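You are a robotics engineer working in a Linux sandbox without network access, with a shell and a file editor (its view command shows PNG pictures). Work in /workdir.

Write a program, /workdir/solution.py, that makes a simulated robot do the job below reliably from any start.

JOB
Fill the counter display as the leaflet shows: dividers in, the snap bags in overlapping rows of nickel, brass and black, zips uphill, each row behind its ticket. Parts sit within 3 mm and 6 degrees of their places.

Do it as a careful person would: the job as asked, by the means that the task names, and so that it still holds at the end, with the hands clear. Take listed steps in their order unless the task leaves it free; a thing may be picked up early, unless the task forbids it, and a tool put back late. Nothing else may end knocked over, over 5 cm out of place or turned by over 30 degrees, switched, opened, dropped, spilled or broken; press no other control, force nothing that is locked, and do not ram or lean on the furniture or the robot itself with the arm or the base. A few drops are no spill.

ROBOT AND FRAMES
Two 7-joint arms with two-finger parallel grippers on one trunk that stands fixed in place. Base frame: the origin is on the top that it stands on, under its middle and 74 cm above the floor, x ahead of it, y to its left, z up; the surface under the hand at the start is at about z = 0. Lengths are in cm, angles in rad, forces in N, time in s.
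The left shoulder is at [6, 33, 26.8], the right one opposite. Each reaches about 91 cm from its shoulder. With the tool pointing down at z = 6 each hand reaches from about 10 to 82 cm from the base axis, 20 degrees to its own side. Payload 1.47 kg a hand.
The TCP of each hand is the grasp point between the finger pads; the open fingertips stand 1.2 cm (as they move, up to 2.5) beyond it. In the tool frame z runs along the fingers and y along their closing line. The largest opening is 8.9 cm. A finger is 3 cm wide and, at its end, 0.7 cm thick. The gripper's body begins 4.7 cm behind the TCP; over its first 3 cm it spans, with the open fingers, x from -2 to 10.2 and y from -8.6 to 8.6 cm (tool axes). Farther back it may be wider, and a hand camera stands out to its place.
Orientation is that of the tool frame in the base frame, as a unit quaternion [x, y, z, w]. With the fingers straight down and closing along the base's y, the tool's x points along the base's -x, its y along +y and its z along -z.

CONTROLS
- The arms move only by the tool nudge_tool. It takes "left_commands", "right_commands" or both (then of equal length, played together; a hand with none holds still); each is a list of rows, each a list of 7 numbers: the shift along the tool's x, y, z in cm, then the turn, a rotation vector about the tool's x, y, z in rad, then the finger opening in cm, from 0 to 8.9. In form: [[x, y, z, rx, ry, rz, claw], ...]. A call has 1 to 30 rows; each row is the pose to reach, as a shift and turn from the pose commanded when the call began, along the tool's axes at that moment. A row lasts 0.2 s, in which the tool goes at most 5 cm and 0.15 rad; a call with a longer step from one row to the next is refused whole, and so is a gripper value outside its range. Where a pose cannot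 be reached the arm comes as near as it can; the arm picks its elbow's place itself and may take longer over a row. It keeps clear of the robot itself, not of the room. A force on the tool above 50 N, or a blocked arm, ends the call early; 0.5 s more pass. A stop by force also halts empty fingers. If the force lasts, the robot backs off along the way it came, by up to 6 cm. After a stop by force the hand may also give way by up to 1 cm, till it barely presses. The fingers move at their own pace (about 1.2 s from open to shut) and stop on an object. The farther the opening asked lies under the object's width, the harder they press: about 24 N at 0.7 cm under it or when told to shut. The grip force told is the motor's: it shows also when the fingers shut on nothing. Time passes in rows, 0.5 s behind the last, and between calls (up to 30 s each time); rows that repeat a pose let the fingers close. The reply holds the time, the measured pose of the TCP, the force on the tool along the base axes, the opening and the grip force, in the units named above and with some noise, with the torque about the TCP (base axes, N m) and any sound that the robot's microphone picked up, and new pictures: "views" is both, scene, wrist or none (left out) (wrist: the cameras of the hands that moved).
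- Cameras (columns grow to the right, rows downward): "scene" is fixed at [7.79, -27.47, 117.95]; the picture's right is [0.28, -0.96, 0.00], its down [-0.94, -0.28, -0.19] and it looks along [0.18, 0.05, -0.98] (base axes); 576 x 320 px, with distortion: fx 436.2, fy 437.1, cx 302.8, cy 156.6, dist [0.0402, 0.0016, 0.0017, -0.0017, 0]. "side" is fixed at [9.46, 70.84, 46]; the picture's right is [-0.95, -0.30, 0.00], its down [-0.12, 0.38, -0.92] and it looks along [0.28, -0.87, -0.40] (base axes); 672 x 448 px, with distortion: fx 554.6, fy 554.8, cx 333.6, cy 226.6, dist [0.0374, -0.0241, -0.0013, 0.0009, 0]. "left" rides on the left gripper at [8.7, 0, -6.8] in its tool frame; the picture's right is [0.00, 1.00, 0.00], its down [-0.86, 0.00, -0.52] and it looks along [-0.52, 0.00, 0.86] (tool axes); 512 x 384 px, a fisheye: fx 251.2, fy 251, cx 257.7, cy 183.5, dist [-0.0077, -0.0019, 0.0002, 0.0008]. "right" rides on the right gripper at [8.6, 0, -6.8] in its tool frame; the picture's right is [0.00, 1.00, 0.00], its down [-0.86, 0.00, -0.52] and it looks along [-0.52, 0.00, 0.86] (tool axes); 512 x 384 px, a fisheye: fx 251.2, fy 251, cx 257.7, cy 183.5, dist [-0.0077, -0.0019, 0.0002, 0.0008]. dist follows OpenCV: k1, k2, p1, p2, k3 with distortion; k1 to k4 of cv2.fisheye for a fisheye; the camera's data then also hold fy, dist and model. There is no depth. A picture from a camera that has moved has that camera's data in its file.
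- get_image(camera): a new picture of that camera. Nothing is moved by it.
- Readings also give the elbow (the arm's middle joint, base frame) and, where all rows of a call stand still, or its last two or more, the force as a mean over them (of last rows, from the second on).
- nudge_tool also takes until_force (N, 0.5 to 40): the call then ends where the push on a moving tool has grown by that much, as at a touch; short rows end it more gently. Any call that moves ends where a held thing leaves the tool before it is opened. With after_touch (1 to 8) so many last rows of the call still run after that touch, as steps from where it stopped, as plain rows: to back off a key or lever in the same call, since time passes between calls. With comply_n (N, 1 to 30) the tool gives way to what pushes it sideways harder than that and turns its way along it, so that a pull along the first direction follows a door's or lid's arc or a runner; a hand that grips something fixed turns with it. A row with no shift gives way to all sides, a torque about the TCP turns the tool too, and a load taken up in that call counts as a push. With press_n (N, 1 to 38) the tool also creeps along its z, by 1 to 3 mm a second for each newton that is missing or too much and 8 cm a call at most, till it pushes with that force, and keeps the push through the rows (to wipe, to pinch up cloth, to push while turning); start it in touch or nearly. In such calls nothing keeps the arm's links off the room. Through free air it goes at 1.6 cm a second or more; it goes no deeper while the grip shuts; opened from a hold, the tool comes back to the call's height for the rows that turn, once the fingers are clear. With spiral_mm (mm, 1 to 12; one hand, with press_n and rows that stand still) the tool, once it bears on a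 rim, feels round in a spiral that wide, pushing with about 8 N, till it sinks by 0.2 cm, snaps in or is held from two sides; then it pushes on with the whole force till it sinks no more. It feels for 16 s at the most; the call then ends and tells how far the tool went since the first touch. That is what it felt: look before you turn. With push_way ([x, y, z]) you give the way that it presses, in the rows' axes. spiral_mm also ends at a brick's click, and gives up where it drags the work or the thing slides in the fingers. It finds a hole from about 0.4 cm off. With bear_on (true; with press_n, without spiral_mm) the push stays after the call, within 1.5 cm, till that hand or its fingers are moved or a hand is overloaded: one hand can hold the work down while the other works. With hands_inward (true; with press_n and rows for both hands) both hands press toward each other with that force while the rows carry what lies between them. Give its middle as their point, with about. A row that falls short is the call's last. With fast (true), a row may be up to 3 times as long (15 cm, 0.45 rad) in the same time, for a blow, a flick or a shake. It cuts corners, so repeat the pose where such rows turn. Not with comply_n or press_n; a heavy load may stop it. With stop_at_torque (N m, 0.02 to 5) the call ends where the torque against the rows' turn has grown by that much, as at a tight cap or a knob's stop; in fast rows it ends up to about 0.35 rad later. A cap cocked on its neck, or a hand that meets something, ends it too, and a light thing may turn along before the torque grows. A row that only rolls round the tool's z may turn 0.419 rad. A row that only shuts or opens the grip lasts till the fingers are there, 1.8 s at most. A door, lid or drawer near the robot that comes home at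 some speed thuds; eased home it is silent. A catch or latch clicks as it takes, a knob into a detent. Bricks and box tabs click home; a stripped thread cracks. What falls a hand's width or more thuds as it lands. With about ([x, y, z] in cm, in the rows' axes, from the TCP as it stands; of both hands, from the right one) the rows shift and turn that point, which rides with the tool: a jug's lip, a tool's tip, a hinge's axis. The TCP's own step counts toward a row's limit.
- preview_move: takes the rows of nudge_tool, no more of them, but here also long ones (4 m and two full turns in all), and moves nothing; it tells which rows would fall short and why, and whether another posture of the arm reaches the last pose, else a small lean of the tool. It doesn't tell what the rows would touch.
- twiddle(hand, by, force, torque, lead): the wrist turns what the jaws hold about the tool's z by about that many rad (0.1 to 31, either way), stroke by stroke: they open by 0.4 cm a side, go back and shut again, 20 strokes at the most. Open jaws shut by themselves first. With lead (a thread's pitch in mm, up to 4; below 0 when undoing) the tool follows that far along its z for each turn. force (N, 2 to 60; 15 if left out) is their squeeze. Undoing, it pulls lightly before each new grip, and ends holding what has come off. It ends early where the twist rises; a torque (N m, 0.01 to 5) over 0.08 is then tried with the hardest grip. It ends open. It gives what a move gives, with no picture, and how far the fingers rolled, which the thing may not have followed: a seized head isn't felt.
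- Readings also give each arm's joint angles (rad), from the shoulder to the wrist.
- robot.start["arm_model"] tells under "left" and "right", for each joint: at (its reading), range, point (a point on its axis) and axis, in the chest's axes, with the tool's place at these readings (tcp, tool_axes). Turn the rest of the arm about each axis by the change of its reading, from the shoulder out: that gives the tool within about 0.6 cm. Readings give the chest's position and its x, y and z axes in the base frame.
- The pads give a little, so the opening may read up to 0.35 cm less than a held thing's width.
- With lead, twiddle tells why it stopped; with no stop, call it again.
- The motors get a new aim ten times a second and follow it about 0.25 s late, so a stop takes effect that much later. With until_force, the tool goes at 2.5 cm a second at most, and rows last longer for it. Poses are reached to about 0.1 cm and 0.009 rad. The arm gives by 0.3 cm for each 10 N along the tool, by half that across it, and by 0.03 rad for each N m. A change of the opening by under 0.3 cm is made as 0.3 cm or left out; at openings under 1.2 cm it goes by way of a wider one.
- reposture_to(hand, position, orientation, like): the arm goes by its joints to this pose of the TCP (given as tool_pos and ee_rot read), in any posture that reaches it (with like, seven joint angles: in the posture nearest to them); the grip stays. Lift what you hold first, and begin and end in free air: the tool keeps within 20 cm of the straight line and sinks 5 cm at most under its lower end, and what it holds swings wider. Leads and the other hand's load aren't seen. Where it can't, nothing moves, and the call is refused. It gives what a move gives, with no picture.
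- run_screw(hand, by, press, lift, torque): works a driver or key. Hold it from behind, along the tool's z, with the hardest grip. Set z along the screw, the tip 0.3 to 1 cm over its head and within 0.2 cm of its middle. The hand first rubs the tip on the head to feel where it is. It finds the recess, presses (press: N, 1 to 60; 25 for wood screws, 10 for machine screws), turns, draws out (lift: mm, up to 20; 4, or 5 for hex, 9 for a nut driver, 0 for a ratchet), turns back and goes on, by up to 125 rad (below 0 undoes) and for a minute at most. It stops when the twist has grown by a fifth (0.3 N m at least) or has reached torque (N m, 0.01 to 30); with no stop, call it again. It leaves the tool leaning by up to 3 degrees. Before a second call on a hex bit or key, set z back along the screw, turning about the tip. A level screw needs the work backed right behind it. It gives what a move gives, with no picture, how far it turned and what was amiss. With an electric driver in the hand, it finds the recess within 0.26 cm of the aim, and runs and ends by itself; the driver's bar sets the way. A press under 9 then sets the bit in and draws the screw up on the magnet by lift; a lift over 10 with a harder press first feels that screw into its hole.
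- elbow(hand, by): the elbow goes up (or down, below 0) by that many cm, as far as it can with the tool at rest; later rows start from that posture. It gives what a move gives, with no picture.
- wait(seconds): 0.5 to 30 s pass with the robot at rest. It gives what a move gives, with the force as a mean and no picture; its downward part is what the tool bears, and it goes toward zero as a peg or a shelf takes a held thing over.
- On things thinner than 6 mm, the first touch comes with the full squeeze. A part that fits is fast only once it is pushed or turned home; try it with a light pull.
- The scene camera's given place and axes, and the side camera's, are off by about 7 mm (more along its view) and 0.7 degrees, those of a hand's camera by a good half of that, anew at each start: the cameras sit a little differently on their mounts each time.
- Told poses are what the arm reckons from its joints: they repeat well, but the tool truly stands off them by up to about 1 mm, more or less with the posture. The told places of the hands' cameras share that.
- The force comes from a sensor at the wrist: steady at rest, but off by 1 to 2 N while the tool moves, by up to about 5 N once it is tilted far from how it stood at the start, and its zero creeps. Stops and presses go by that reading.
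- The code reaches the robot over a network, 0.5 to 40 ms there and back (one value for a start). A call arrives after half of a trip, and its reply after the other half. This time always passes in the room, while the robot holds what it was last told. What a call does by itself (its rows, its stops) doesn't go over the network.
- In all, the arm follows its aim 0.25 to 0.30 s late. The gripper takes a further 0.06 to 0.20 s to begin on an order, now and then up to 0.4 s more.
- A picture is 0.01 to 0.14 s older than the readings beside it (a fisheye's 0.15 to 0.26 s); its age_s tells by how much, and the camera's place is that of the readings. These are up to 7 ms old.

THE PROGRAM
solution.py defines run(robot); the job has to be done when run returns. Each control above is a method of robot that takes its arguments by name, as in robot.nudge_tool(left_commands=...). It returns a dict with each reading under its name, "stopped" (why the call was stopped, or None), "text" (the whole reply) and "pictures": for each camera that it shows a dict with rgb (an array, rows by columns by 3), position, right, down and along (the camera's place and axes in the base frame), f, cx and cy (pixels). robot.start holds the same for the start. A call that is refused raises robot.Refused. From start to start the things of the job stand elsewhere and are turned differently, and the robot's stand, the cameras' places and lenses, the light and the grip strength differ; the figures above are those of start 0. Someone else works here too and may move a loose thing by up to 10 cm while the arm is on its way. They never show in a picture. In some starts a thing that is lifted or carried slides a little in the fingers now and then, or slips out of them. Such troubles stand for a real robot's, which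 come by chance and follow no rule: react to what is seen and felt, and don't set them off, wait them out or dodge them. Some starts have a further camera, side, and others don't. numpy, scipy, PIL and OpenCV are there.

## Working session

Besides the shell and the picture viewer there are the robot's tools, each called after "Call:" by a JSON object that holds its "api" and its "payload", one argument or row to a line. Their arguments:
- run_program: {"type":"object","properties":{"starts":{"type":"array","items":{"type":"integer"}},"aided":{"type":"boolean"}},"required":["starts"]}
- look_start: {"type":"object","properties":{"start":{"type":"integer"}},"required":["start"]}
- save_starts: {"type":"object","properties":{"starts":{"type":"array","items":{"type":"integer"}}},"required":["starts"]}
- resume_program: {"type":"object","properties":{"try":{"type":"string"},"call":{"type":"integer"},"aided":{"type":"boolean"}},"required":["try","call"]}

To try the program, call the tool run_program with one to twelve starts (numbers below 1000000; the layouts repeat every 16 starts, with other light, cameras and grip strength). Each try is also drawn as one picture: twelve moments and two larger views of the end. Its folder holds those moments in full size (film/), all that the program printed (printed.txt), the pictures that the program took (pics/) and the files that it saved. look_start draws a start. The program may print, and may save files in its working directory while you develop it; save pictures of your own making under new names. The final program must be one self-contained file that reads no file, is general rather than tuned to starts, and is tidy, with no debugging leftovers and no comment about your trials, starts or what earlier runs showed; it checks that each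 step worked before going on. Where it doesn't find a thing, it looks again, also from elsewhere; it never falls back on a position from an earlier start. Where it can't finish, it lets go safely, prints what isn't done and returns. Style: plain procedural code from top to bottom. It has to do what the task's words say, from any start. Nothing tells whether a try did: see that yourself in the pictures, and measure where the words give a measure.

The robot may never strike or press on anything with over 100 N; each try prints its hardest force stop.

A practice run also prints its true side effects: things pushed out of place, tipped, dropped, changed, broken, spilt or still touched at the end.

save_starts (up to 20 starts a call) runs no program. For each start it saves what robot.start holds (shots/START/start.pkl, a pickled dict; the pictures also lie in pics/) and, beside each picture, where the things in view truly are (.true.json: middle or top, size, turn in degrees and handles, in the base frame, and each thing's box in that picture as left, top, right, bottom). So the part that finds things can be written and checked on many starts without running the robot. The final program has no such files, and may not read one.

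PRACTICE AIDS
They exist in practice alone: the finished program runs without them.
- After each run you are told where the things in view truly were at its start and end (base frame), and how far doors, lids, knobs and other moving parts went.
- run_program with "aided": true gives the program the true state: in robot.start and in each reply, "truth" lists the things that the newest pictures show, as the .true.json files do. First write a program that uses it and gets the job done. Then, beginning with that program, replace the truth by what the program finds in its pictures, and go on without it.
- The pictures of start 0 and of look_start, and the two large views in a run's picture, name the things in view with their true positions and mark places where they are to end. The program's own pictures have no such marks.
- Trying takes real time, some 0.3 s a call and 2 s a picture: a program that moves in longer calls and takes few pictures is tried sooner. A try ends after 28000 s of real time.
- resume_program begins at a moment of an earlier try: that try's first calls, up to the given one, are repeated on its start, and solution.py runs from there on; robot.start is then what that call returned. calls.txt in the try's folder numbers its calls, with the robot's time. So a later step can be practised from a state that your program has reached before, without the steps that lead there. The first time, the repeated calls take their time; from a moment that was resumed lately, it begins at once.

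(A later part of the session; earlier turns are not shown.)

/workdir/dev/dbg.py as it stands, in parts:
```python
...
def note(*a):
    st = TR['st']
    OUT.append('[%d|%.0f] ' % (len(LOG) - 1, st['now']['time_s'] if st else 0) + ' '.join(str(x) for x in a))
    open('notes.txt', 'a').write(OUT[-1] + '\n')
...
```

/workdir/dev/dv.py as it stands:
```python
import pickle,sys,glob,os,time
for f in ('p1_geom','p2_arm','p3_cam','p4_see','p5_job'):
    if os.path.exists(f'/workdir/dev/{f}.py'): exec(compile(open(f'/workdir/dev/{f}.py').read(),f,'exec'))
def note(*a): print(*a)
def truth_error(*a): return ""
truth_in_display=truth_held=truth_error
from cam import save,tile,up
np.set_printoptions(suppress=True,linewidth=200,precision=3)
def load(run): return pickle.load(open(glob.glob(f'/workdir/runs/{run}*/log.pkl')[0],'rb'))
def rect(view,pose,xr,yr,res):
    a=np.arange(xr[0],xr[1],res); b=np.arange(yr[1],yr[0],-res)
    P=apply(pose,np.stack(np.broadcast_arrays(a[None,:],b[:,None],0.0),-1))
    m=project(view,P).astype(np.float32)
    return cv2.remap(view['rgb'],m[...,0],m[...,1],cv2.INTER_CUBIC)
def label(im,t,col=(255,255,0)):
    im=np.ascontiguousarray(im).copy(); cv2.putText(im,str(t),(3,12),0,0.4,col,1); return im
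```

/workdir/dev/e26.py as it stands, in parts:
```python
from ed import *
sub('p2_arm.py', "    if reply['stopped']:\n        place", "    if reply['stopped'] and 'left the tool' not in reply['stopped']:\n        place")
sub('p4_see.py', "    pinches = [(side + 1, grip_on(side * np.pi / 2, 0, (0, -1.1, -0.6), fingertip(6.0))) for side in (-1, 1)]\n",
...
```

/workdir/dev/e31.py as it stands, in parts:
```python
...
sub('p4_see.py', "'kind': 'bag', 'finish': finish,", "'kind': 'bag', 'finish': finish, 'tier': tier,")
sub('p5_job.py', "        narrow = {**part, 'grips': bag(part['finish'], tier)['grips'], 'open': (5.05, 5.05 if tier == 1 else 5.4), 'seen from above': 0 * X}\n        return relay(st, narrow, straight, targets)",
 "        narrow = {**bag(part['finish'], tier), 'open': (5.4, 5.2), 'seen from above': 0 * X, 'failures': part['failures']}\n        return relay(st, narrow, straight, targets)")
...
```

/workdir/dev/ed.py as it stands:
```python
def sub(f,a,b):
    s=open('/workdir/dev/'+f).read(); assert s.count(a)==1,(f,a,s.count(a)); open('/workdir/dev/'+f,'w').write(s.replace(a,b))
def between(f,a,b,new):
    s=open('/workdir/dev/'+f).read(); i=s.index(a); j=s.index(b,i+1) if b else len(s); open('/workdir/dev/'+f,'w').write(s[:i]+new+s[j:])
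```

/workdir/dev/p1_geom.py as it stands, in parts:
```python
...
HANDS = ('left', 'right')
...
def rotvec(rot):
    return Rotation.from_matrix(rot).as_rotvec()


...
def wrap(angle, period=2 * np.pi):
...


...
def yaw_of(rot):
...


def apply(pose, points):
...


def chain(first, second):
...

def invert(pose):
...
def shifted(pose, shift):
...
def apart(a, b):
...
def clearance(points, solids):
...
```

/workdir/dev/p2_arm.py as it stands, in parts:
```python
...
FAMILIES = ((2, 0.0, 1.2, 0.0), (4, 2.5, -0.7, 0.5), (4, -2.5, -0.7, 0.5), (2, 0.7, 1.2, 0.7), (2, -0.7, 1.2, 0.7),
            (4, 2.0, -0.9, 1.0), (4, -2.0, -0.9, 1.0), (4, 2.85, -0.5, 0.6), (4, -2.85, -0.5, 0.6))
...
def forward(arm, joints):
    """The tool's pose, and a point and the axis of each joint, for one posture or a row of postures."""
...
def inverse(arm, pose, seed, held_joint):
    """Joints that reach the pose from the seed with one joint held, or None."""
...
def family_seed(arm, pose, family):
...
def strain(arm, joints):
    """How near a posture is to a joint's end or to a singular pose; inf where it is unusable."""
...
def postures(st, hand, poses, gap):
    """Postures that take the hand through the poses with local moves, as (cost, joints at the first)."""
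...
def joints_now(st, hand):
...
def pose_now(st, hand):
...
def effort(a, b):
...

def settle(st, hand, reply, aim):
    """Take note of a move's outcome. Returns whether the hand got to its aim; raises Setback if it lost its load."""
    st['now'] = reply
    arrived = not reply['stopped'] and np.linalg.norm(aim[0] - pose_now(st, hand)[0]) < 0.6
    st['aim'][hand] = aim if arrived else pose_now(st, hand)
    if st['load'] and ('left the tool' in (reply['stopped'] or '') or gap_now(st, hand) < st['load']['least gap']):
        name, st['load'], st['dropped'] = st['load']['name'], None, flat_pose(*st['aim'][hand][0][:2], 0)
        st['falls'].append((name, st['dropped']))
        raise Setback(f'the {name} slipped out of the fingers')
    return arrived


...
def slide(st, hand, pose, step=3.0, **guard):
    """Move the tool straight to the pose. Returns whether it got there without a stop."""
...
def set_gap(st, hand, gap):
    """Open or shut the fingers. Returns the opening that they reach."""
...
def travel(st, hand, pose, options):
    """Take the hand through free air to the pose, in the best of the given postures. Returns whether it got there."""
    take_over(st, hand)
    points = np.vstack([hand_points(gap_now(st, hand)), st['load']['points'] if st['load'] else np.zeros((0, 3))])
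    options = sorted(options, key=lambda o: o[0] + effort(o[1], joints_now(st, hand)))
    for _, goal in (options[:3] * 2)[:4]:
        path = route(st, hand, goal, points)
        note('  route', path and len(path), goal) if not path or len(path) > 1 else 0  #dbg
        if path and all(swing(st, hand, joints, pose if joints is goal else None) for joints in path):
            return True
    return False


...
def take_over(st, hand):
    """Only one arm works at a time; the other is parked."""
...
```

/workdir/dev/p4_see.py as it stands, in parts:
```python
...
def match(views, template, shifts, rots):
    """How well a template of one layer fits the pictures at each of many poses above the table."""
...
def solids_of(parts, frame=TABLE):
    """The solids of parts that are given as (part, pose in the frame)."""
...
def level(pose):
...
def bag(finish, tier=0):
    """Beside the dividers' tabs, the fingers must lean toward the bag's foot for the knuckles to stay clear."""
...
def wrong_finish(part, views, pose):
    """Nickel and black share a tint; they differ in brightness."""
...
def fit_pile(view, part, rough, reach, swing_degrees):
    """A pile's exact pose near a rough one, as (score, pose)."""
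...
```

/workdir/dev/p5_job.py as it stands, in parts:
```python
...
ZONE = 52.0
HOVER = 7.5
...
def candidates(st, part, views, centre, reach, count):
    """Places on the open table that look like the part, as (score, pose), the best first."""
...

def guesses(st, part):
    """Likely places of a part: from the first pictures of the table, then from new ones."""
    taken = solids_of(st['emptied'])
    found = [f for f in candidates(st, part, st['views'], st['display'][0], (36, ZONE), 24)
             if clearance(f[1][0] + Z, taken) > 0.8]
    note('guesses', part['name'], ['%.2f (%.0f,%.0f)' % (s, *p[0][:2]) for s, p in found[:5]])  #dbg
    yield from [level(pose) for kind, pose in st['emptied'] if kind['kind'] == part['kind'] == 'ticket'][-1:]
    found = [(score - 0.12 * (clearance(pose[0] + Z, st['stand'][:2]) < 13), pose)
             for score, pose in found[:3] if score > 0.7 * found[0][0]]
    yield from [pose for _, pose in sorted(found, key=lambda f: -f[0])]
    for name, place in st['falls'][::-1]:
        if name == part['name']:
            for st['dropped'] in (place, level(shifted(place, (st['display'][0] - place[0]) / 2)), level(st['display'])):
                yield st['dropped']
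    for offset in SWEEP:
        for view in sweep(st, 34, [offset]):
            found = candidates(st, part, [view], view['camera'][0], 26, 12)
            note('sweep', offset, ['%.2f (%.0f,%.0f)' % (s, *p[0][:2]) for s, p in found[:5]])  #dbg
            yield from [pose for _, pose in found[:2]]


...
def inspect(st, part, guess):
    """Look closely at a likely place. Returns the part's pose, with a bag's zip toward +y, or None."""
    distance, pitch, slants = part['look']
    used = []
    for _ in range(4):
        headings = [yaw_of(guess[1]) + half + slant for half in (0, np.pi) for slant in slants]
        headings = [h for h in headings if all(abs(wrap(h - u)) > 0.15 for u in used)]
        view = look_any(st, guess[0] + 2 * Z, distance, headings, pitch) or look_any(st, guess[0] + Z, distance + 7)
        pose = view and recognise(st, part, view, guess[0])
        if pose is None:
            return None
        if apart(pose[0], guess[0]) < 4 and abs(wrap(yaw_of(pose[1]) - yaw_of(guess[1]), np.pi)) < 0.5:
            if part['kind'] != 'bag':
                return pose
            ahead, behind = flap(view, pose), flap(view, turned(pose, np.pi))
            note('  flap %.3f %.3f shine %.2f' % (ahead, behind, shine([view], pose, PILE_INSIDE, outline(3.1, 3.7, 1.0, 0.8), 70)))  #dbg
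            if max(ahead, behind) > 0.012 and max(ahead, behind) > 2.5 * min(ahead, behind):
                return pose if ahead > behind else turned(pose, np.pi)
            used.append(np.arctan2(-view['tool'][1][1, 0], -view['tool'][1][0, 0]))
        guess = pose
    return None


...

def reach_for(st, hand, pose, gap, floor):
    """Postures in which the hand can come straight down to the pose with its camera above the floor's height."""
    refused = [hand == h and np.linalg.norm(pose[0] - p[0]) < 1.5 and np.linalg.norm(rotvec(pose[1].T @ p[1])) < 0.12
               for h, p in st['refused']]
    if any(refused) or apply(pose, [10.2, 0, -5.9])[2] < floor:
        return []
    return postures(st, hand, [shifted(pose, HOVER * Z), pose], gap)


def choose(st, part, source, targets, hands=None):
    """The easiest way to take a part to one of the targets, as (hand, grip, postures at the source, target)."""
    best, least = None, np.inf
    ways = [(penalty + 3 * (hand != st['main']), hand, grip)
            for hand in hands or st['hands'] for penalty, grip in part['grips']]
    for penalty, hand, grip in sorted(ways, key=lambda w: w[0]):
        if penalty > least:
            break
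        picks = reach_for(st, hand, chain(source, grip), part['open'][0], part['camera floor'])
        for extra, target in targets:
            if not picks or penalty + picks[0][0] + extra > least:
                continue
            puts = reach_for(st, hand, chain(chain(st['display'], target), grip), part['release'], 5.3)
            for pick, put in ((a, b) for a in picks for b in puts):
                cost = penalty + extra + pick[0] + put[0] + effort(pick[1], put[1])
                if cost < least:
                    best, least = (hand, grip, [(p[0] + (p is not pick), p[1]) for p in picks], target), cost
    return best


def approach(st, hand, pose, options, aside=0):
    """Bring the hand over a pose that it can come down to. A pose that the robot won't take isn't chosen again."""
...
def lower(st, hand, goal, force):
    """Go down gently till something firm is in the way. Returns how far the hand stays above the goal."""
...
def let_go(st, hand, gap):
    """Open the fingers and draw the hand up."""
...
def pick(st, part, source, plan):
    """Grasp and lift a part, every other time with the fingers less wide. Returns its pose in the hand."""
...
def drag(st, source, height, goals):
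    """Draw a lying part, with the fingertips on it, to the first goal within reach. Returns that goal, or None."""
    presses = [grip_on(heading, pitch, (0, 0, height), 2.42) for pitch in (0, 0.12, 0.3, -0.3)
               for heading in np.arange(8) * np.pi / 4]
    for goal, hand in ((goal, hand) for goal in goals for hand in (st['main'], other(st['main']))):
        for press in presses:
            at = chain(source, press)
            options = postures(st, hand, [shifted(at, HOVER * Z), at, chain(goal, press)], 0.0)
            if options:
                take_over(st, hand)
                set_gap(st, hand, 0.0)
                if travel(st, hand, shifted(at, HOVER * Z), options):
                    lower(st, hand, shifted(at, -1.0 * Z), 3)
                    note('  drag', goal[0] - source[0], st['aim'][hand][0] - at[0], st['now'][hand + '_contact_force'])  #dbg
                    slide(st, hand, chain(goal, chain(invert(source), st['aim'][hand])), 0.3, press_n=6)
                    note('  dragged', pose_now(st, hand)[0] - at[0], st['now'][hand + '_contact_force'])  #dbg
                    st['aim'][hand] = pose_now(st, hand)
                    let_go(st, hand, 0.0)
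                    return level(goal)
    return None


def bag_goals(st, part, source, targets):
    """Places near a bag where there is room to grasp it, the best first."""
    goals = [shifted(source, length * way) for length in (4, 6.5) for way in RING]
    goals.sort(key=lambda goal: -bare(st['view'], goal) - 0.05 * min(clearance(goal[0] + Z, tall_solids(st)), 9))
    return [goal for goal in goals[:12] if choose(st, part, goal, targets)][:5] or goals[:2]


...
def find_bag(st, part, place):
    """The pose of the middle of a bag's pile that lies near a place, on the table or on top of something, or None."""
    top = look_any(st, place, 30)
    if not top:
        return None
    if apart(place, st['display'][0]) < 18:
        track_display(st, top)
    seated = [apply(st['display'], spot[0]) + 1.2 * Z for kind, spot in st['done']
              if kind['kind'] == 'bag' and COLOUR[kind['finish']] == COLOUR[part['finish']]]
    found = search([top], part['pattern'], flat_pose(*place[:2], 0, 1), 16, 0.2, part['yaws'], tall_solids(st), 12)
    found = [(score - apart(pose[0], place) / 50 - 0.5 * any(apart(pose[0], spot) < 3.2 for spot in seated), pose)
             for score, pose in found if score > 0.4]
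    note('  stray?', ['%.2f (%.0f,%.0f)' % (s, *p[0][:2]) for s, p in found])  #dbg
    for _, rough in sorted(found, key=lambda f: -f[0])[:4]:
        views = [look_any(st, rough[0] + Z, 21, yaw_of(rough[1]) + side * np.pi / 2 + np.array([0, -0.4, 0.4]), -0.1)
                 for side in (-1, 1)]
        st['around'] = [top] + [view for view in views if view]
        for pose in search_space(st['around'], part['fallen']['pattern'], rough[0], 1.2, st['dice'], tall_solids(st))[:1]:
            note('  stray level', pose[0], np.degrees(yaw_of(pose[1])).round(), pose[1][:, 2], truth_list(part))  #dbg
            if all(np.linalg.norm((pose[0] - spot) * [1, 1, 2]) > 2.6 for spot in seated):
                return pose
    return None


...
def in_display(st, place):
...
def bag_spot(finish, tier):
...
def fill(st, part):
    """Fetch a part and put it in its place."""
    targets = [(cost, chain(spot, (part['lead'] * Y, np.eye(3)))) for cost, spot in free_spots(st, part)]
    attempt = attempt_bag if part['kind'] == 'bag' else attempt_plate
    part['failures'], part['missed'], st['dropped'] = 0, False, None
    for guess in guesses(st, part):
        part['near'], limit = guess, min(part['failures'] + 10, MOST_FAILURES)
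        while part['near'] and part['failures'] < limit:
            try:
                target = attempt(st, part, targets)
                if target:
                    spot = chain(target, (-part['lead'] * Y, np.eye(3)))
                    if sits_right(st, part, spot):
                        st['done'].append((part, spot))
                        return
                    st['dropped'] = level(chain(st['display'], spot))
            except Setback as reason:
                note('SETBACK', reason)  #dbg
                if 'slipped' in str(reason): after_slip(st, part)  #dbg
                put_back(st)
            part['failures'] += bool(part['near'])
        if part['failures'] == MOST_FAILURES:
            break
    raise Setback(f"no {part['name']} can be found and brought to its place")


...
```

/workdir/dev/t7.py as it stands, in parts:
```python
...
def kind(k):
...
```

View /workdir/v/a.png

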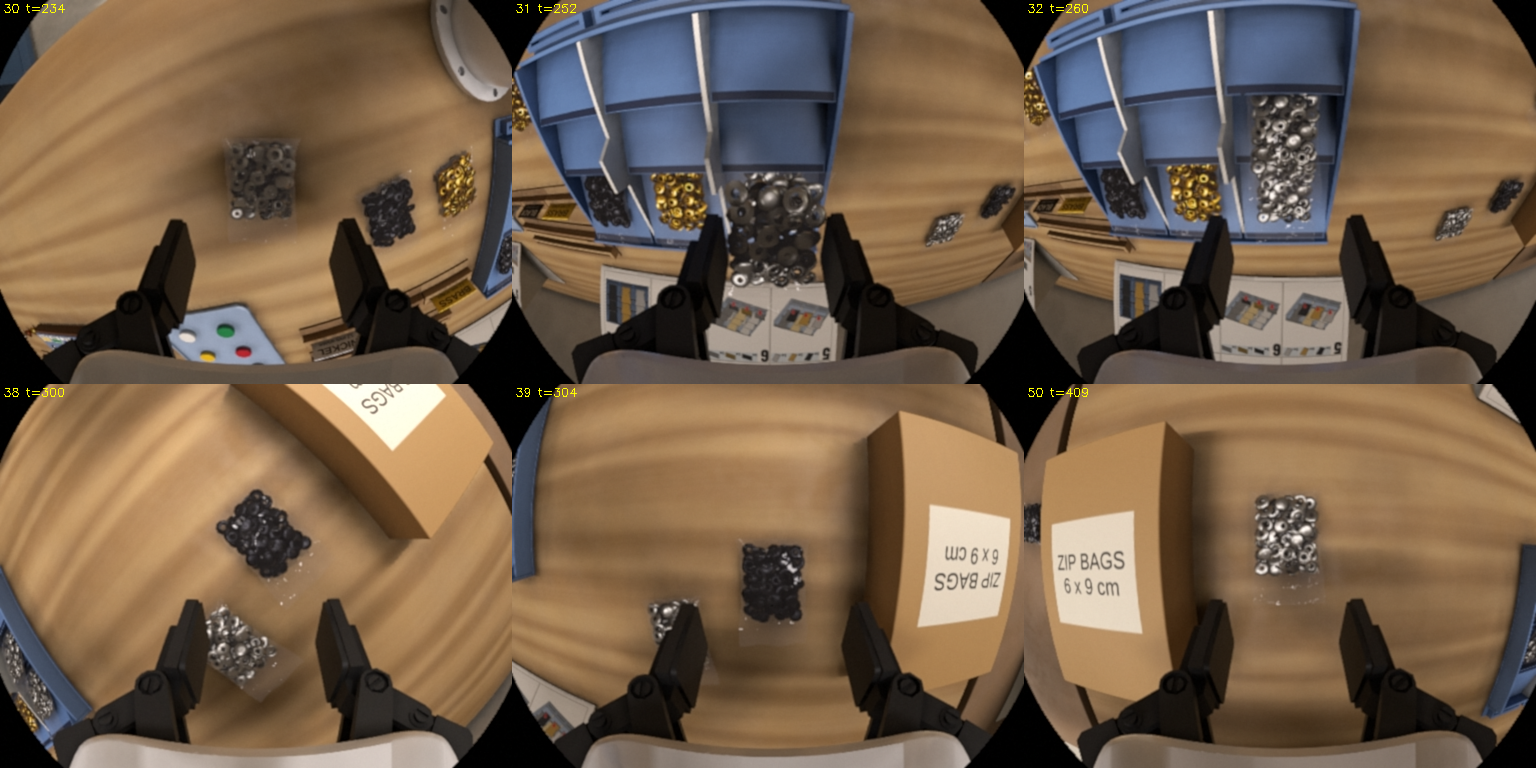

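```bash
cd /workdir; grep -n -E " 3(0[89]|1[0-9])\.[0-9]" runs/043_start173/calls.txt | cut -c1-260; sed -n '156,$p' runs/043_start173/notes.txt | sed -E 's/ +/ /g; s/\[ /[/g; s/(\.[0-9]{2})[0-9]+/\1/g' | grep -v " display [01]\.\| route \|REFUSED" | cut -c1-130
```

```text
228:228 308.7 s nudge_tool
229:229 310.5 s nudge_tool
230:230 311.9 s nudge_tool
231:231 313.1 s nudge_tool
232:232 313.8 s nudge_tool
233:233 316.2 s reposture_to
234:234 317.6 s reposture_to
235:235 317.7 s preview_move
236:236 318.9 s nudge_tool
[57|476] guesses black bag ['0.61 (44,9)']
[59|484] stray? ['0.03 (39,-14)']
[61|493] stray level [33.12 -13.80 2.66] 82.0 [-0.27 0.13 0.95] []
[63|500] stray? ['0.07 (33,-14)', '-0.13 (29,-14)', '-0.28 (25,-13)']
[65|511] stray level [33.07 -13.44 4.80] 83.0 [0.32 0.03 0.95] []
[65|522] pinched 0.00 4.68 26.9 [0.6, -0.4, 0.5]
[66|544] pile 0.77 [13.44 -40.58 0.00] 
[67|547] stray? ['0.13 (22,-12)', '0.10 (26,-30)', '0.06 (32,-30)', '-0.00 (33,-14)', '-0.08 (29,-30)']
[69|556] stray level [21.40 -12.71 3.04] 84.0 [-0.18 -0.04 0.98] []
[71|570] stray level [25.47 -29.31 3.65] -91.0 [-0.45 -0.02 0.89] []
[73|582] stray level [31.44 -29.81 3.73] 81.0 [-0.06 -0.03 1.00] []
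[75|593] stray level [32.90 -13.60 3.23] -96.0 [-0.21 0.07 0.97] []
[77|602] sweep (0, 0) ['0.68 (14,-41)']
[78|606] pile 0.69 [13.44 -40.56 0.00] 
[79|609] sweep (4, 28) []
[80|613] sweep (4, -28) ['0.68 (14,-41)']
[81|616] pile 0.67 [13.47 -40.62 0.00] 
[82|620] sweep (-14, 36) []
[83|625] sweep (-14, -36) ['0.66 (13,-41)']
[84|628] pile 0.61 [13.49 -40.49 0.00] 
[85|631] sweep (18, -34) []
[86|636] sweep (18, 30) []
[87|640] sweep (-16, 0) ['0.43 (-10,-10)']
```

```bash
cd /workdir; grep -n "misfit" runs/043_start179/notes.txt | tail -1 | cut -c1-30;  sed -n '/guesses nickel/,$p' runs/043_start179/notes.txt | awk '/misfit/{n++} n>=6' | sed -E 's/ +/ /g; s/\[ /[/g; s/(\.[0-9]{2})[0-9]+/\1/g' | grep -v " display [01]\.\| route \|REFUSED\| flap " | cut -c1-140 | head -70
```

```text
97:[40|294]   misfit 0.44 [-0.
[40|294] misfit 0.44 [-0.35 0.50 0.00] [0.00 0.00 0.00] TRUE 
[40|294] guesses nickel bag ['0.95 (6,21)', '0.58 (17,27)', '0.43 (34,10)']
[41|306] pile 0.47 [6.53 21.27 0.00] 
[41|323] TEXT left hand out of reach, approached as far as the arm can: row 9 (row 9: the arm would meet the robot's body; short by 0.7 cm a
[41|325] lower short 5.69 [0.1, 0.4, 0.9]
[41|325] TEXT left hand out of reach, approached as far as the arm can: row 1 (row 1: the arm would meet the robot's body; short by 0.4 cm a
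[41|326] lower short 5.69 [0.0, 0.4, 1.0]
[41|326] drag [-0.00 -6.50 0.00] [-0.03 -0.00 4.69] [0.0, 0.4, 1.0]
[41|326] TEXT left hand out of reach, approached as far as the arm can: row 12 (row 12: the arm would meet the robot's body; short by 0.2 cm
[41|329] dragged [0.38 -2.95 3.18] [0.0, 0.3, 0.7]
[41|329] TEXT left hand out of reach, approached as far as the arm can: row 1 (row 1: the arm would meet the robot's body; short by 1.3 cm a
[42|334] pile 0.68 [6.03 21.02 0.00] 
[43|338] pile 0.48 [6.48 21.03 0.00] 
[44|340] pile 0.64 [5.98 21.03 0.00] 
[44|352] TEXT left hand out of reach, approached as far as the arm can: row 12 (row 12: the arm would meet the robot's body; short by 0.3 cm
[44|355] lower short 4.24 [0.2, 0.4, 0.6]
[44|355] TEXT left hand out of reach, approached as far as the arm can: row 1 (row 1: the arm would meet the robot's body; short by 0.4 cm a
[44|356] lower short 4.24 [0.0, 0.0, 0.9]
[44|356] drag [-2.49 -6.01 0.00] [0.02 0.02 3.24] [0.0, 0.0, 0.9]
[44|356] STOP nudge_tool stopped in row 12 (left hand): the arm was blocked (forearm on the robot's body); the commanded pose is now the mea
[44|359] dragged [-1.23 -2.21 1.66] [-0.1, 0.8, 0.9]
[44|359] STOP nudge_tool stopped in row 1 (left hand): the arm was blocked (arm near the robot's body); the commanded pose is now the measur
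[45|364] pile 0.54 [5.99 21.08 0.00] 
[46|367] pile 0.47 [6.44 21.09 0.00] 
[47|370] pile 0.64 [5.98 21.08 0.00] 
[47|382] TEXT left hand out of reach, approached as far as the arm can: row 12 (row 12: the arm would meet the robot's body; short by 0.4 cm
[47|386] lower short 4.24 [0.2, 0.3, 0.6]
[47|386] TEXT left hand out of reach, approached as far as the arm can: row 1 (row 1: the arm would meet the robot's body; short by 0.3 cm a
[47|386] lower short 4.24 [0.1, 0.3, 0.7]
[47|386] drag [-2.49 -6.01 0.00] [-0.01 0.01 3.24] [0.1, 0.3, 0.7]
[47|386] STOP nudge_tool stopped in row 13 (left hand): the arm was blocked (forearm on the robot's body); the commanded pose is now the mea
[47|390] dragged [-1.29 -2.50 1.60] [0.0, 0.9, 1.1]
[47|390] STOP nudge_tool stopped in row 2 (left hand): the arm was blocked (arm near the robot's body); the commanded pose is now the measur
[47|391] STOP reposture_to stopped (left hand): the arm was blocked (arm near the robot's body); the commanded pose is now the measured one
[47|392] STOP nudge_tool stopped in row 1 (left hand): the arm was blocked (arm near the robot's body); the commanded pose is now the measur
[47|392] STOP reposture_to stopped (left hand): the arm was blocked (arm near the robot's body); the commanded pose is now the measured one
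[48|405] pile 0.58 [16.76 26.42 0.00] 
[49|415] sweep (0, 0) []
[50|420] sweep (4, 28) []
[51|424] sweep (4, -28) ['0.61 (17,27)']
[52|432] pile 0.69 [17.02 26.41 0.00] 
[53|438] sweep (-14, 36) ['0.60 (33,106)']
[54|442] pile 0.56 [34.06 103.30 0.00] 
[55|448] pile 0.51 [34.36 105.00 0.00] 
[56|453] pile 0.51 [34.26 104.45 0.00] 
[57|457] pile 0.51 [34.26 104.65 0.00] 
[58|463] sweep (-14, -36) ['0.55 (17,26)', '0.55 (21,8)', '0.49 (34,10)', '0.43 (25,10)']
[59|469] pile 0.68 [17.10 26.37 0.00] 
[60|476] pile 0.44 [21.12 8.67 0.00] 
[61|483] pile 0.43 [21.13 8.73 0.00] 
[62|487] pile 0.43 [21.23 8.68 0.00] 
[63|493] pile 0.43 [21.19 8.82 0.00] 
[63|506] lower short 0.53 [0.2, 0.6, 1.7]
[63|507] lower short 0.52 [0.1, 0.4, 1.1]
[63|507] drag [-2.49 6.01 0.00] [0.02 -0.08 -0.48] [0.1, 0.4, 1.1]
[63|512] dragged [-2.38 5.77 -0.80] [0.8, -2.5, 7.8]
[64|521] pile 0.38 [19.12 13.30 0.00] 
[65|527] pile 0.41 [19.09 13.27 0.00] 
[66|534] pile 0.41 [19.08 13.30 0.00] 
[67|538] pile 0.41 [19.21 13.44 0.00] 
[67|538] nickel bag at [19.21 13.44 0.00] plan left [-0.00 -0.19 -0.98] [-0.16 0.47 1.51 2.44 2.50 -0.98 0.15]
[68|542] pile 0.41 [19.21 13.49 0.00] 
[68|548] missed 4.32
[68|552] SETBACK the fingers missed the nickel bag
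[69|554] pile 0.41 [20.01 13.75 0.00] 
[70|556] pile 0.42 [20.04 13.80 0.00] 
[71|564] pile 0.42 [19.96 13.75 0.00] 
[71|564] nickel bag at [19.96 13.75 0.00] plan left [0.00 -0.19 -0.98] [0.83 -0.49 0.00 2.87 0.16 0.91 0.61]
[72|572] pile 0.44 [20.10 13.68 0.00] 
[72|578] missed 4.32
```

View /workdir/runs/043_start179/film.png

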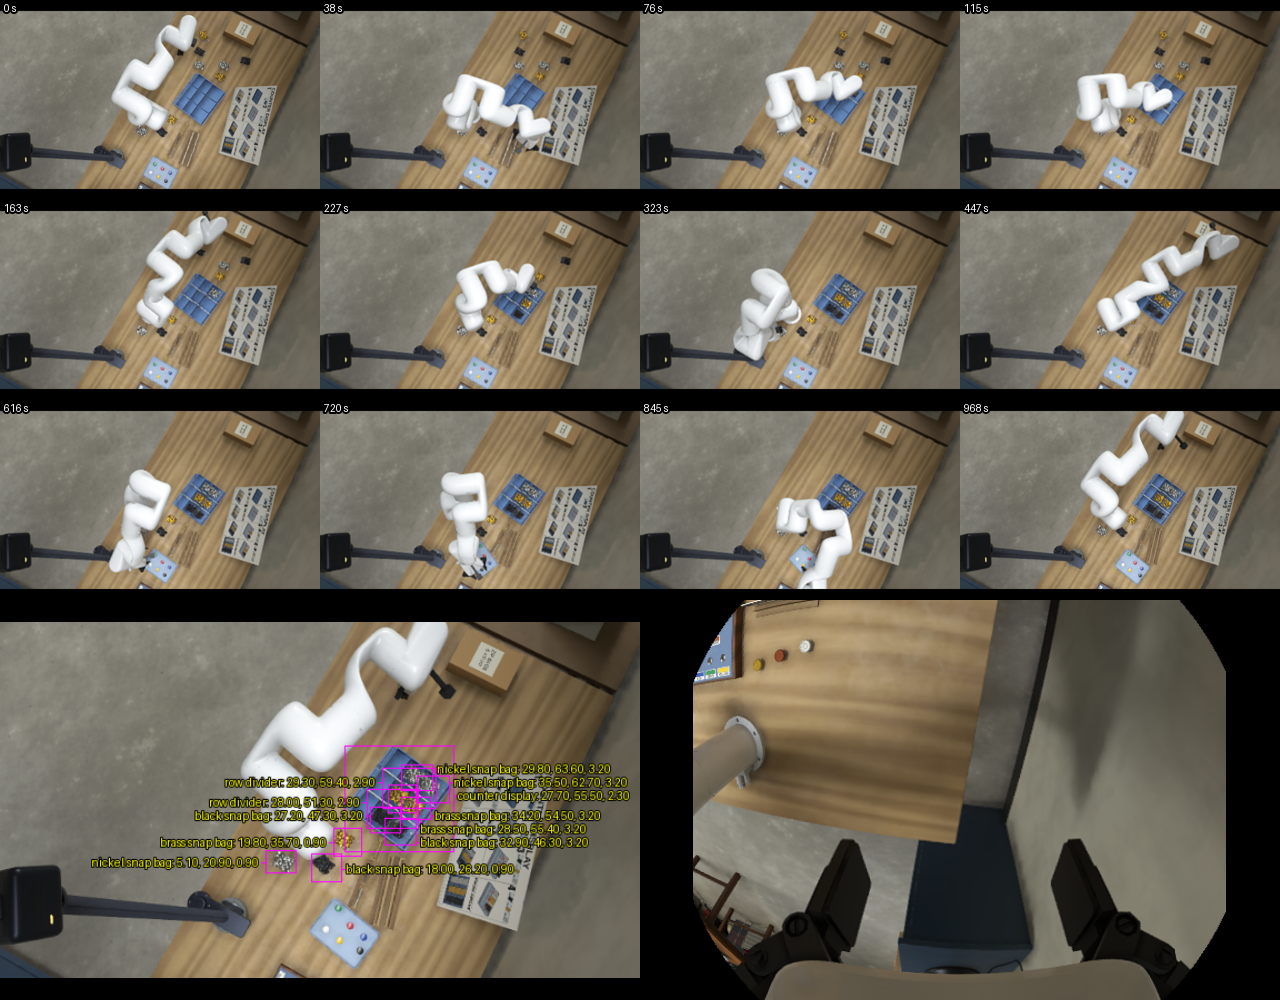

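```bash
cd /workdir; for d in runs/042_start163 runs/028_start67 runs/027_start51; do echo $d;  awk '/guesses nickel.*\([56],21\)/{c++} {a[NR]=$0} END{}1' $d/notes.txt | awk '/misfit/{n++} n==6' | sed -E 's/ +/ /g; s/\[ /[/g; s/(\.[0-9]{2})[0-9]+/\1/g' | grep -v " display [01]\.\| route \|REFUSED\| flap " | cut -c1-130 | head -14; done; cat dev/p3_cam.py | sed -n '/^def look(/,$p'
```

```text
runs/042_start163
[40|281] misfit 0.45 [-0.45 0.45 0.00] [0.00 -0.00 1.00] TRUE 
[40|281] guesses nickel bag ['0.95 (6,21)', '0.54 (17,27)', '0.48 (34,10)']
[41|293] pile 0.57 [5.95 21.03 0.00] 
[41|304] STOP nudge_tool stopped in row 19 (left hand): the arm was blocked (arm near the robot's body); the commanded pose is now
[41|308] lower short 1.83 [0.0, -0.2, -0.4]
[41|308] STOP nudge_tool stopped in row 2 (left hand): the arm was blocked (arm near the robot's body); the commanded pose is now 
[41|309] lower short 1.79 [-0.1, 0.0, -0.1]
[41|309] drag [-4.60 -4.60 0.00] [0.05 -0.00 0.79] [-0.1, 0.0, -0.1]
[41|314] dragged [-4.57 -4.49 -0.15] [0.7, 1.0, 5.7]
[42|323] pile 0.73 [2.26 17.74 0.00] 
[42|323] nickel bag at [2.26 17.74 0.00] plan left [0.00 -0.19 -0.98] [0.60 -0.81 1.07 2.79 -2.50 -0.92 1.13]
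[43|329] pile 0.61 [2.26 17.69 0.00] 
[43|335] gripped 4.75 15.5 [-0.3, 0.3, 0.2]
runs/028_start67
[33|259] misfit 0.47 [-0.25 -0.20 0.00] [0.00 -0.00 -4.00] TRUE [-8.32 0.66 3.20] yaw 0 tilt 22
[33|259] guesses brass bag ['0.92 (33,74)', '0.92 (19,36)']
[34|262] pile 0.77 [33.20 74.41 0.00] err [0.00 -0.91] 1.5
[34|262] brass bag at [33.20 74.41 0.00] plan ('left', array([-0.00, -0.35, -0.94]), array([-0.86, 0.40, 0.00, 1.88, -0.33, 1.10, 
[35|271] pile 0.76 [33.16 74.56 0.00] err [-0.14 -0.96] 3.5
[35|277] gripped 4.8 16.6 [0.7, 0.6, 1.2]
[36|287] lower short 0.02 [-0.3, 0.0, 0.6]
runs/027_start51
def look(st, hand, target, distance, headings=None, pitch=-0.45):
    """Picture the target from the easiest of the headings. Returns the view, or None."""
    headings = np.arange(8) * np.pi / 4 if headings is None else headings
    gap, here = gap_now(st, hand), joints_now(st, hand)
    for lean in (pitch, pitch + 0.35, pitch + 0.7):
        options = []
        for heading in headings:
            pose = look_pose(st, hand, target, distance, heading, lean)
            pose[0][2] = max(pose[0][2], CARRY_FLOOR + 2.5 if st['surveyed'] else HIGH)
            found = postures(st, hand, [pose], gap)
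            if found:
                options.append((min(o[0] + effort(o[1], here) for o in found), pose, found))
        for _, pose, found in sorted(options, key=lambda o: o[0])[:3]:
            if travel(st, hand, pose, found):
                return snap(st, hand)
    return None
```

```bash
cd /workdir; cat > /tmp/c.py <<'E'
import pickle,glob,re,numpy as np
for d in sorted(glob.glob('runs/043_*')):
    L=pickle.load(open(d+'/log.pkl','rb'))
    out=[]
    for l in open(d+'/notes.txt'):
        m=re.match(r'\[(\d+)\|\d+\]\s+gripped (\S+)',l)
        if m:
            i=int(m.group(1)); 
            if i+1>=len(L): continue
            a,b=L[i]['joints'],L[i+1]['joints']
            base=np.array([6,33 if L[i]['view']['hand']=='left' else -33])
            if a[5]*b[5]<0: out.append('%s%.0f>%.0f'%('B' if float(m.group(2))>4 else 'D' if float(m.group(2))>0.25 else 'T',np.hypot(*(L[i]['told_tool'][0][:2]-base)),np.hypot(*(L[i+1]['told_tool'][0][:2]-base))))
    print(d[-3:],' '.join(out))
P=[]
for f in glob.glob('runs/04[23]*/notes.txt'):
    ls=open(f).read().split('\n')
    for i,l in enumerate(ls):
        if ' bag at ' in l and 'flap' in ls[i-1] and 'pile' in ls[i-2]: P.append((float(ls[i-2].split('pile')[1].split()[0]),f.split('/')[1],l.split('] ')[1][:28]))
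P.sort(); print(len(P),[(p[0],p[1][-3:],p[2][:3]) for p in P[:25]])
E
python /tmp/c.py
```

```text
172 B14>42
173 B39>26 B25>29 B20>21 B60>26
174 B39>27 B65>25 B30>27 B48>19 T30>17 T32>14
175 
176 B45>31 B64>25 B25>26 B55>21 T33>15 T34>14 T37>21
177 B17>33
178 B15>33
179 B69>25
180 D41>22 B64>15 B17>24
181 B48>33 B55>28 T32>16
182 B48>31 B27>31 B19>23 T32>16
183 B43>27 B56>22 T31>15
250 [(0.41, '179', 'nic'), (0.42, '179', 'nic'), (0.42, '179', 'nic'), (0.43, '166', 'bla'), (0.44, '179', 'nic'), (0.45, '179', 'nic'), (0.45, '179', 'nic'), (0.45, '179', 'nic'), (0.46, '179', 'nic'), (0.46, '179', 'nic'), (0.46, '179', 'nic'), (0.46, '179', 'nic'), (0.49, '161', 'bla'), (0.53, '161', 'bla'), (0.54, '163', 'bra'), (0.54, '165', 'nic'), (0.56, '168', 'nic'), (0.56, '182', 'bra'), (0.58, '161', 'bla'), (0.58, '161', 'bla'), (0.58, '165', 'nic'), (0.59, '168', 'nic'), (0.59, '175', 'bla'), (0.6, '166', 'bla'), (0.6, '166', 'bla')]
```

```bash
cd /workdir/dev; cat > t_b.py <<'E'
from dv import *
st=pickle.load(open('/workdir/runs/043_start173/st.pkl','rb')); st['refused']=[]
arm=st['arms']['right']; print(arm['range'].T)
for f,t in (('nickel',1),('black',1),('nickel',0)):
    part=bag(f,t); target=chain(bag_spot(f,t),(Y,np.eye(3)))
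    for pen,g in part['grips']:
        at=chain(chain(st['display'],target),g); poses=[shifted(at,HOVER*Z),at]; out=[]
        for fam in FAMILIES:
            path=[inverse(arm,poses[0],family_seed(arm,poses[0],fam),fam[0])]
            path.append(None if path[-1] is None else inverse(arm,poses[1],path[-1],fam[0]))
            c=max(strain(arm,j) for j in path)
            out.append('%4.1f'%(c+fam[3]) if c<99 else '  - ')
            if fam[3]==0: q=path[0]
        print(f,t,'pen %.1f r %.0f cam z %.1f'%(pen,apart(at[0],arm['base']),apply(at,[10.2,0,-5.9])[2]),' '.join(out), None if q is None else q[[1,3,5,6]].round(2))
E
python t_b.py
```

```text
[[-3.054 -2.025 -3.054 -0.052 -3.054 -1.658 -3.054]
 [ 3.054  2.059  3.054  3.159  3.054  3.107  3.054]]
nickel 1 pen 0.0 r 29 cam z 8.8  1.0   -   0.6  2.0  1.0   -   1.5  1.0  1.0 [-0.57  2.91  0.69 -2.05]
nickel 1 pen 0.3 r 29 cam z 10.9  0.3  0.5  0.5  0.9  0.9  1.1  1.1  0.8  0.8 [-0.48  2.81  0.8  -2.29]
nickel 1 pen 1.3 r 29 cam z 12.7  0.0  0.5  0.5  0.7  0.7  2.1  2.1  0.8  0.8 [-0.38  2.7   0.92 -2.46]
nickel 1 pen 0.0 r 29 cam z 12.8  1.0   -   1.3  2.0  1.0   -   1.6  1.0  1.0 [-0.57  2.91  0.69  1.09]
nickel 1 pen 0.3 r 29 cam z 11.4  0.3  0.5   -   0.9  0.9  1.1  1.1  0.8  0.8 [-0.48  2.81  0.8   0.85]
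nickel 1 pen 1.3 r 29 cam z 9.9  0.0  0.5   -   0.7  0.7  2.1  2.1  0.8  0.8 [-0.38  2.7   0.92  0.68]
black 1 pen 0.0 r 20 cam z 8.8   -   1.1  1.1   -    -   1.9   -   1.6  1.6 [-1.28  3.22  1.02 -2.81]
black 1 pen 0.3 r 21 cam z 10.9   -   0.6  0.6   -    -    -    -   0.9  0.9 [-0.97  3.07  1.02 -2.89]
black 1 pen 1.3 r 21 cam z 12.7  1.3  0.5  0.5  1.9  1.1   -    -   0.8  0.8 [-0.74  2.93  1.08 -2.95]
black 1 pen 0.0 r 20 cam z 12.8   -   1.1  1.1   -    -   1.9   -   1.6   -  [-1.28  3.22  1.02  0.33]
black 1 pen 0.3 r 21 cam z 11.4   -   0.6  0.6   -    -    -    -   0.9   -  [-0.97  3.07  1.02  0.25]
black 1 pen 1.3 r 21 cam z 9.9  0.5  0.5  0.5  1.1  1.1   -    -   0.8  2.1 [-0.74  2.93  1.08  0.19]
nickel 0 pen 0.0 r 26 cam z 8.8  1.1   -   0.6  2.0  1.1   -   1.9  1.0  1.0 [-0.73  2.99  0.81 -1.86]
nickel 0 pen 0.3 r 26 cam z 10.9  0.5   -   0.5  1.0  1.0   -   2.0   -   0.8 [-0.65  2.92  0.86 -2.12]
nickel 0 pen 1.3 r 26 cam z 12.7  0.1  0.5  0.5  0.8  0.8   -    -   0.8  0.8 [-0.55  2.83  0.95 -2.32]
nickel 0 pen 3.8 r 26 cam z 14.7  0.0  0.5  0.5  0.8  0.7   -    -   0.8  0.8 [-0.37  2.69  1.1  -2.54]
nickel 0 pen 0.4 r 25 cam z 6.2  1.1  0.8  0.8   -   1.2   -    -   1.3  1.3 [-0.76  3.04  0.8  -1.53]
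nickel 0 pen 0.0 r 26 cam z 12.8  1.1   -   0.6  2.0  1.1   -    -   1.0  1.0 [-0.73  2.99  0.81  1.28]
nickel 0 pen 0.3 r 26 cam z 11.4  0.5   -   0.9  1.0  1.0   -   2.1   -   0.8 [-0.65  2.92  0.86  1.02]
nickel 0 pen 1.3 r 26 cam z 10.0  0.1  0.5  1.7  0.8  0.8   -    -   0.8  0.8 [-0.55  2.83  0.95  0.82]
nickel 0 pen 3.8 r 26 cam z 7.5  0.0  0.5   -   0.7  0.7   -    -   0.8  0.8 [-0.37  2.69  1.1   0.61]
nickel 0 pen 0.4 r 25 cam z 13.9  1.1  0.8  0.8   -   1.2   -    -   1.3  1.3 [-0.76  3.04  0.8   1.61]
```

```bash
cd /workdir/dev; sed -n '/^def fit_pile/,$p' p4_see.py; sed -n '/^def search(/,/^def /p' p4_see.py; grep -n "^PILE\|^FLAP\|^COLOUR\|^LANE_X\|^RAMP_Y" -A1 p4_see.py | cut -c1-200 | head -30
```

```text
def fit_pile(view, part, rough, reach, swing_degrees):
    """A pile's exact pose near a rough one, as (score, pose)."""
    yaws = degrees(-swing_degrees, swing_degrees, 1.0)
    return search([view], PILE_RIM[COLOUR[part['finish']]], rough, reach, 0.05, yaws)[0]


def search(views, template, frame, reach, cell, yaws, blockers=(), count=1, spacing=3.0):
    """The best places and turns of a template in a frame's plane, within reach of its origin, as (score, pose)."""
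    points, kinds, weights = template
    pad = int(np.hypot(points[:, 0], points[:, 1]).max() / cell) + 2
    xs, ys = (cell * np.arange(-int(r / cell) - pad, int(r / cell) + pad + 1) for r in np.broadcast_to(reach, 2))
    coarse = apply(frame, np.stack(np.broadcast_arrays(xs[::4, None], ys[None, ::4], 2.0), -1))
    clear = [cv2.resize((~hidden(v['camera'][0], coarse, blockers)).astype(np.float32), (len(ys), len(xs)))
             for v in views]
    maps = {}
    for z in np.unique(points[:, 2]):
        grid = apply(frame, np.stack(np.broadcast_arrays(xs[:, None], ys[None, :], z), -1))
        totals, shares = dict.fromkeys(kinds[points[:, 2] == z], 0.0), 0.003
        for view, free in zip(views, clear):
            pixels = project(view, grid).astype(np.float32)
            nearness = (30 / np.linalg.norm(grid - view['camera'][0], axis=-1)) ** 3
            share = (sample(open_pixels(view), pixels) * free * nearness).astype(np.float32)
            shares = shares + share
            for kind in totals:
                totals[kind] = totals[kind] + share * sample(layers(view)[kind], pixels)
        maps.update({(z, kind): total / shares for kind, total in totals.items()})
    rows, cols = len(xs) - 2 * pad, len(ys) - 2 * pad
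    best, best_yaw = np.full((rows, cols), -9.0, np.float32), np.zeros((rows, cols))
    for yaw in yaws:
        score = np.zeros((rows, cols), np.float32)
        steps = (points @ turn(Z, yaw).T / cell).round().astype(int) + pad
        for (i, j, _), z, kind, weight in zip(steps, points[:, 2], kinds, weights):
            score += np.float32(weight) * maps[z, kind][i:i + rows, j:j + cols]
        best_yaw[score > best] = yaw
        best = np.maximum(best, score)
    found = []
    for _ in range(count):
        i, j = np.unravel_index(np.argmax(best), best.shape)
        found.append((float(best[i, j]), chain(frame, flat_pose(xs[pad + i], ys[pad + j], best_yaw[i, j]))))
        best[np.hypot(np.arange(rows)[:, None] - i, np.arange(cols) - j) * cell < spacing] = -9
    return found


def match(views, template, shifts, rots):
297:COLOUR = {'nickel': GREY, 'brass': YELLOW, 'black': GREY}
298:PILE_INSIDE = np.r_[outline(1.9, 2.5, 1.0, 0.8), outline(0.9, 1.3, 1.0, 1.2)]
299:PILE_AROUND = outline(2.9, 3.5, 1.0, 0.8)
300:PILE_RIM = {colour: pattern(*[(outline(2.3 + d, 2.93 + d, 0.9, 0.3), colour, -0.5 * np.sign(d))
301-                              for d in (-0.3, -0.12, 0.12, 0.3)]) for colour in (GREY, YELLOW)}
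302:FLAP_INSIDE = np.r_[corners(np.linspace(-2, 2, 11), (4.8,), (0.9,)), corners((-2.2, 2.2), np.r_[3.5:4.8:5j], (0.9,))]
303:FLAP_AROUND = np.r_[corners(np.linspace(-2, 2, 11), (5.6,), (0.9,)), corners((-2.95, 2.95), np.r_[3.5:4.8:5j], (0.9,))]
304-DIVIDER_TOP = np.r_[corners(np.r_[-9.6:-2.6:8j, 2.6:9.6:8j], (0,), (3.2,)), corners(np.r_[-1.2:1.2:4j], (0,), (5.0,))]
```

```bash
cd /workdir/dev; cat > e32.py <<'E'
from ed import *
sub('p2_arm.py', '''def settle(st, hand, reply, aim):''', '''def sway(st, hand, a, b):
    """A cost for tipping a load far over on the way between two postures, as happens when the wrist flips."""
    return 8 * max(0, 0.85 + forward(st['arms'][hand], (a + b) / 2)[0][1][2, 2])


def settle(st, hand, reply, aim):''')
sub('p2_arm.py', '''    options = sorted(options, key=lambda o: o[0] + effort(o[1], joints_now(st, hand)))
    for _, goal in''', '''    here = joints_now(st, hand)
    options = sorted(options, key=lambda o: o[0] + effort(o[1], here) + bool(st['load']) * sway(st, hand, o[1], here))
    for _, goal in''')
sub('p5_job.py', "cost = penalty + extra + pick[0] + put[0] + effort(pick[1], put[1])", "cost = penalty + extra + pick[0] + put[0] + effort(pick[1], put[1]) + sway(st, hand, pick[1], put[1])")
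sub('p5_job.py', "[(p[0] + (p is not pick), p[1]) for p in picks]", "[(p[0] + 3 * (p is not pick), p[1]) for p in picks]")
between('p5_job.py', 'def guesses(st, part):', '    for name, place in st[\'falls\']', '''def guesses(st, part, spot):
    """Likely places of a part: from the first pictures of the table, then from new ones.

    A spot close to the arm's base gets a part from close by, so that the wrist needn't flip on the way."""
    taken, base = solids_of(st['emptied']), st['arms'][st['main']]['base']
    found = [f for f in candidates(st, part, st['views'], st['display'][0], (36, ZONE), 24)
             if clearance(f[1][0] + Z, taken) > 0.8]
    note('guesses', part['name'], ['%.2f (%.0f,%.0f)' % (s, *p[0][:2]) for s, p in found[:5]])  #dbg
    yield from [level(pose) for kind, pose in st['emptied'] if kind['kind'] == part['kind'] == 'ticket'][-1:]
    outward = (part['kind'] == 'bag') * np.sign(apart(apply(st['display'], spot[0]), base) - 23) / 200
    found = [(score + outward * apart(pose[0], base) - 0.12 * (clearance(pose[0] + Z, st['stand'][:2]) < 8), pose)
             for score, pose in found[:3] if score > 0.7 * found[0][0]]
    yield from [pose for _, pose in sorted(found, key=lambda f: -f[0])] * 2
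''')
sub('p5_job.py', "for guess in guesses(st, part):", "for guess in guesses(st, part, targets[0][1]):")
sub('p5_job.py', '''            if max(ahead, behind) > 0.012 and max(ahead, behind) > 2.5 * min(ahead, behind):
''', '''            if max(ahead, behind) > max(0.012, 2.5 * min(ahead, behind)) and fit_pile(view, part, pose, 0.1, 0)[0] > 0.48:
''')
between('p5_job.py', '    for goal, hand in ((goal, hand) for goal in goals', 'def bag_goals', '''    hands = sorted(HANDS, key=lambda h: (apart(source[0], st['arms'][h]['base']) < 15, h != st['main']))
    for goal, hand, press in product(goals, hands, presses):
        at = chain(source, press)
        options = not refused(st, hand, at) and postures(st, hand, [shifted(at, HOVER * Z), at, chain(goal, press)], 0.0)
        if options:
            take_over(st, hand)
            set_gap(st, hand, 0.0)
            approach(st, hand, at, options)
            lower(st, hand, shifted(at, -1.0 * Z), 3)
            note('  drag', hand, goal[0] - source[0], st['aim'][hand][0] - at[0], st['now'][hand + '_contact_force'])  #dbg
            slide(st, hand, chain(goal, chain(invert(source), st['aim'][hand])), 0.3, press_n=6)
            note('  dragged', pose_now(st, hand)[0] - at[0], st['now'][hand + '_contact_force'])  #dbg
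            st['aim'][hand] = pose_now(st, hand)
            if apart(st['aim'][hand][0], apply(goal, press[0])) > 1.5:
                st['refused'].append((hand, at))
            let_go(st, hand, 0.0)
            return level(goal)
    return None


''')
between('p5_job.py', 'def reach_for(st, hand, pose, gap, floor):', 'def choose(', '''def refused(st, hand, pose):
    """Whether the hand has failed to get to such a pose before."""
    return any(hand == h and np.linalg.norm(pose[0] - p[0]) < 1.5 and np.linalg.norm(rotvec(pose[1].T @ p[1])) < 0.15
               for h, p in st['refused'])


def reach_for(st, hand, pose, gap, floor):
    """Postures in which the hand can come straight down to the pose with its camera above the floor's height."""
    if refused(st, hand, pose) or apply(pose, [10.2, 0, -5.9])[2] < floor:
        return []
    return postures(st, hand, [shifted(pose, HOVER * Z), pose], gap)


''')
sub('p5_job.py', '''    seated = [apply(st['display'], spot[0]) + 1.2 * Z for kind, spot in st['done']''', '''    seated = [apply(st['display'], spot[0]) + 1.2 * Z for kind, spot in st['done']''')
sub('p5_job.py', '''            if all(np.linalg.norm((pose[0] - spot) * [1, 1, 2]) > 2.6 for spot in seated):
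                return pose
''', '''            askew = abs(wrap(yaw_of(pose[1]) - yaw_of(st['display'][1]), np.pi)) > 0.35
            another = not in_display(st, pose[0]) and pose[0][2] < 1.7 and wrong_finish(part, st['around'], level(pose))
            if not another and all(np.linalg.norm((pose[0] - spot) * [1, 1, 2 * askew]) > 2.4 for spot in seated):
                return pose
''')
E
python e32.py; head -14 p1_geom.py; grep -n "^def level" -A4 p1_geom.py; grep -n "^def solids_of" -A6 p*.py
```

```text
"""Fill the counter display: dividers, three tiers of snap bags from the back, then the tickets.

Lengths are in cm and angles in rad. A pose is a pair (position, rotation matrix).
The display's frame has x to the right, y uphill and z up, seen from its ticket side.
"""
import cv2
import numpy as np
from scipy import ndimage
from scipy.optimize import least_squares
from scipy.spatial import ConvexHull
from scipy.spatial.distance import cdist
from scipy.spatial.transform import Rotation

HANDS = ('left', 'right')
p4_see.py:251:def solids_of(parts, frame=TABLE):
p4_see.py-252-    """The solids of parts that are given as (part, pose in the frame)."""
p4_see.py-253-    return [placed(chain(frame, pose), piece) for part, pose in parts for piece in part['solids']]
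p4_see.py-254-
p4_see.py-255-
p4_see.py-256-def fit_display(st, view, guess, reaches, slack=FLAT, blockers=()):
p4_see.py-257-    """The display's pose and how well it agrees with the picture."""
```

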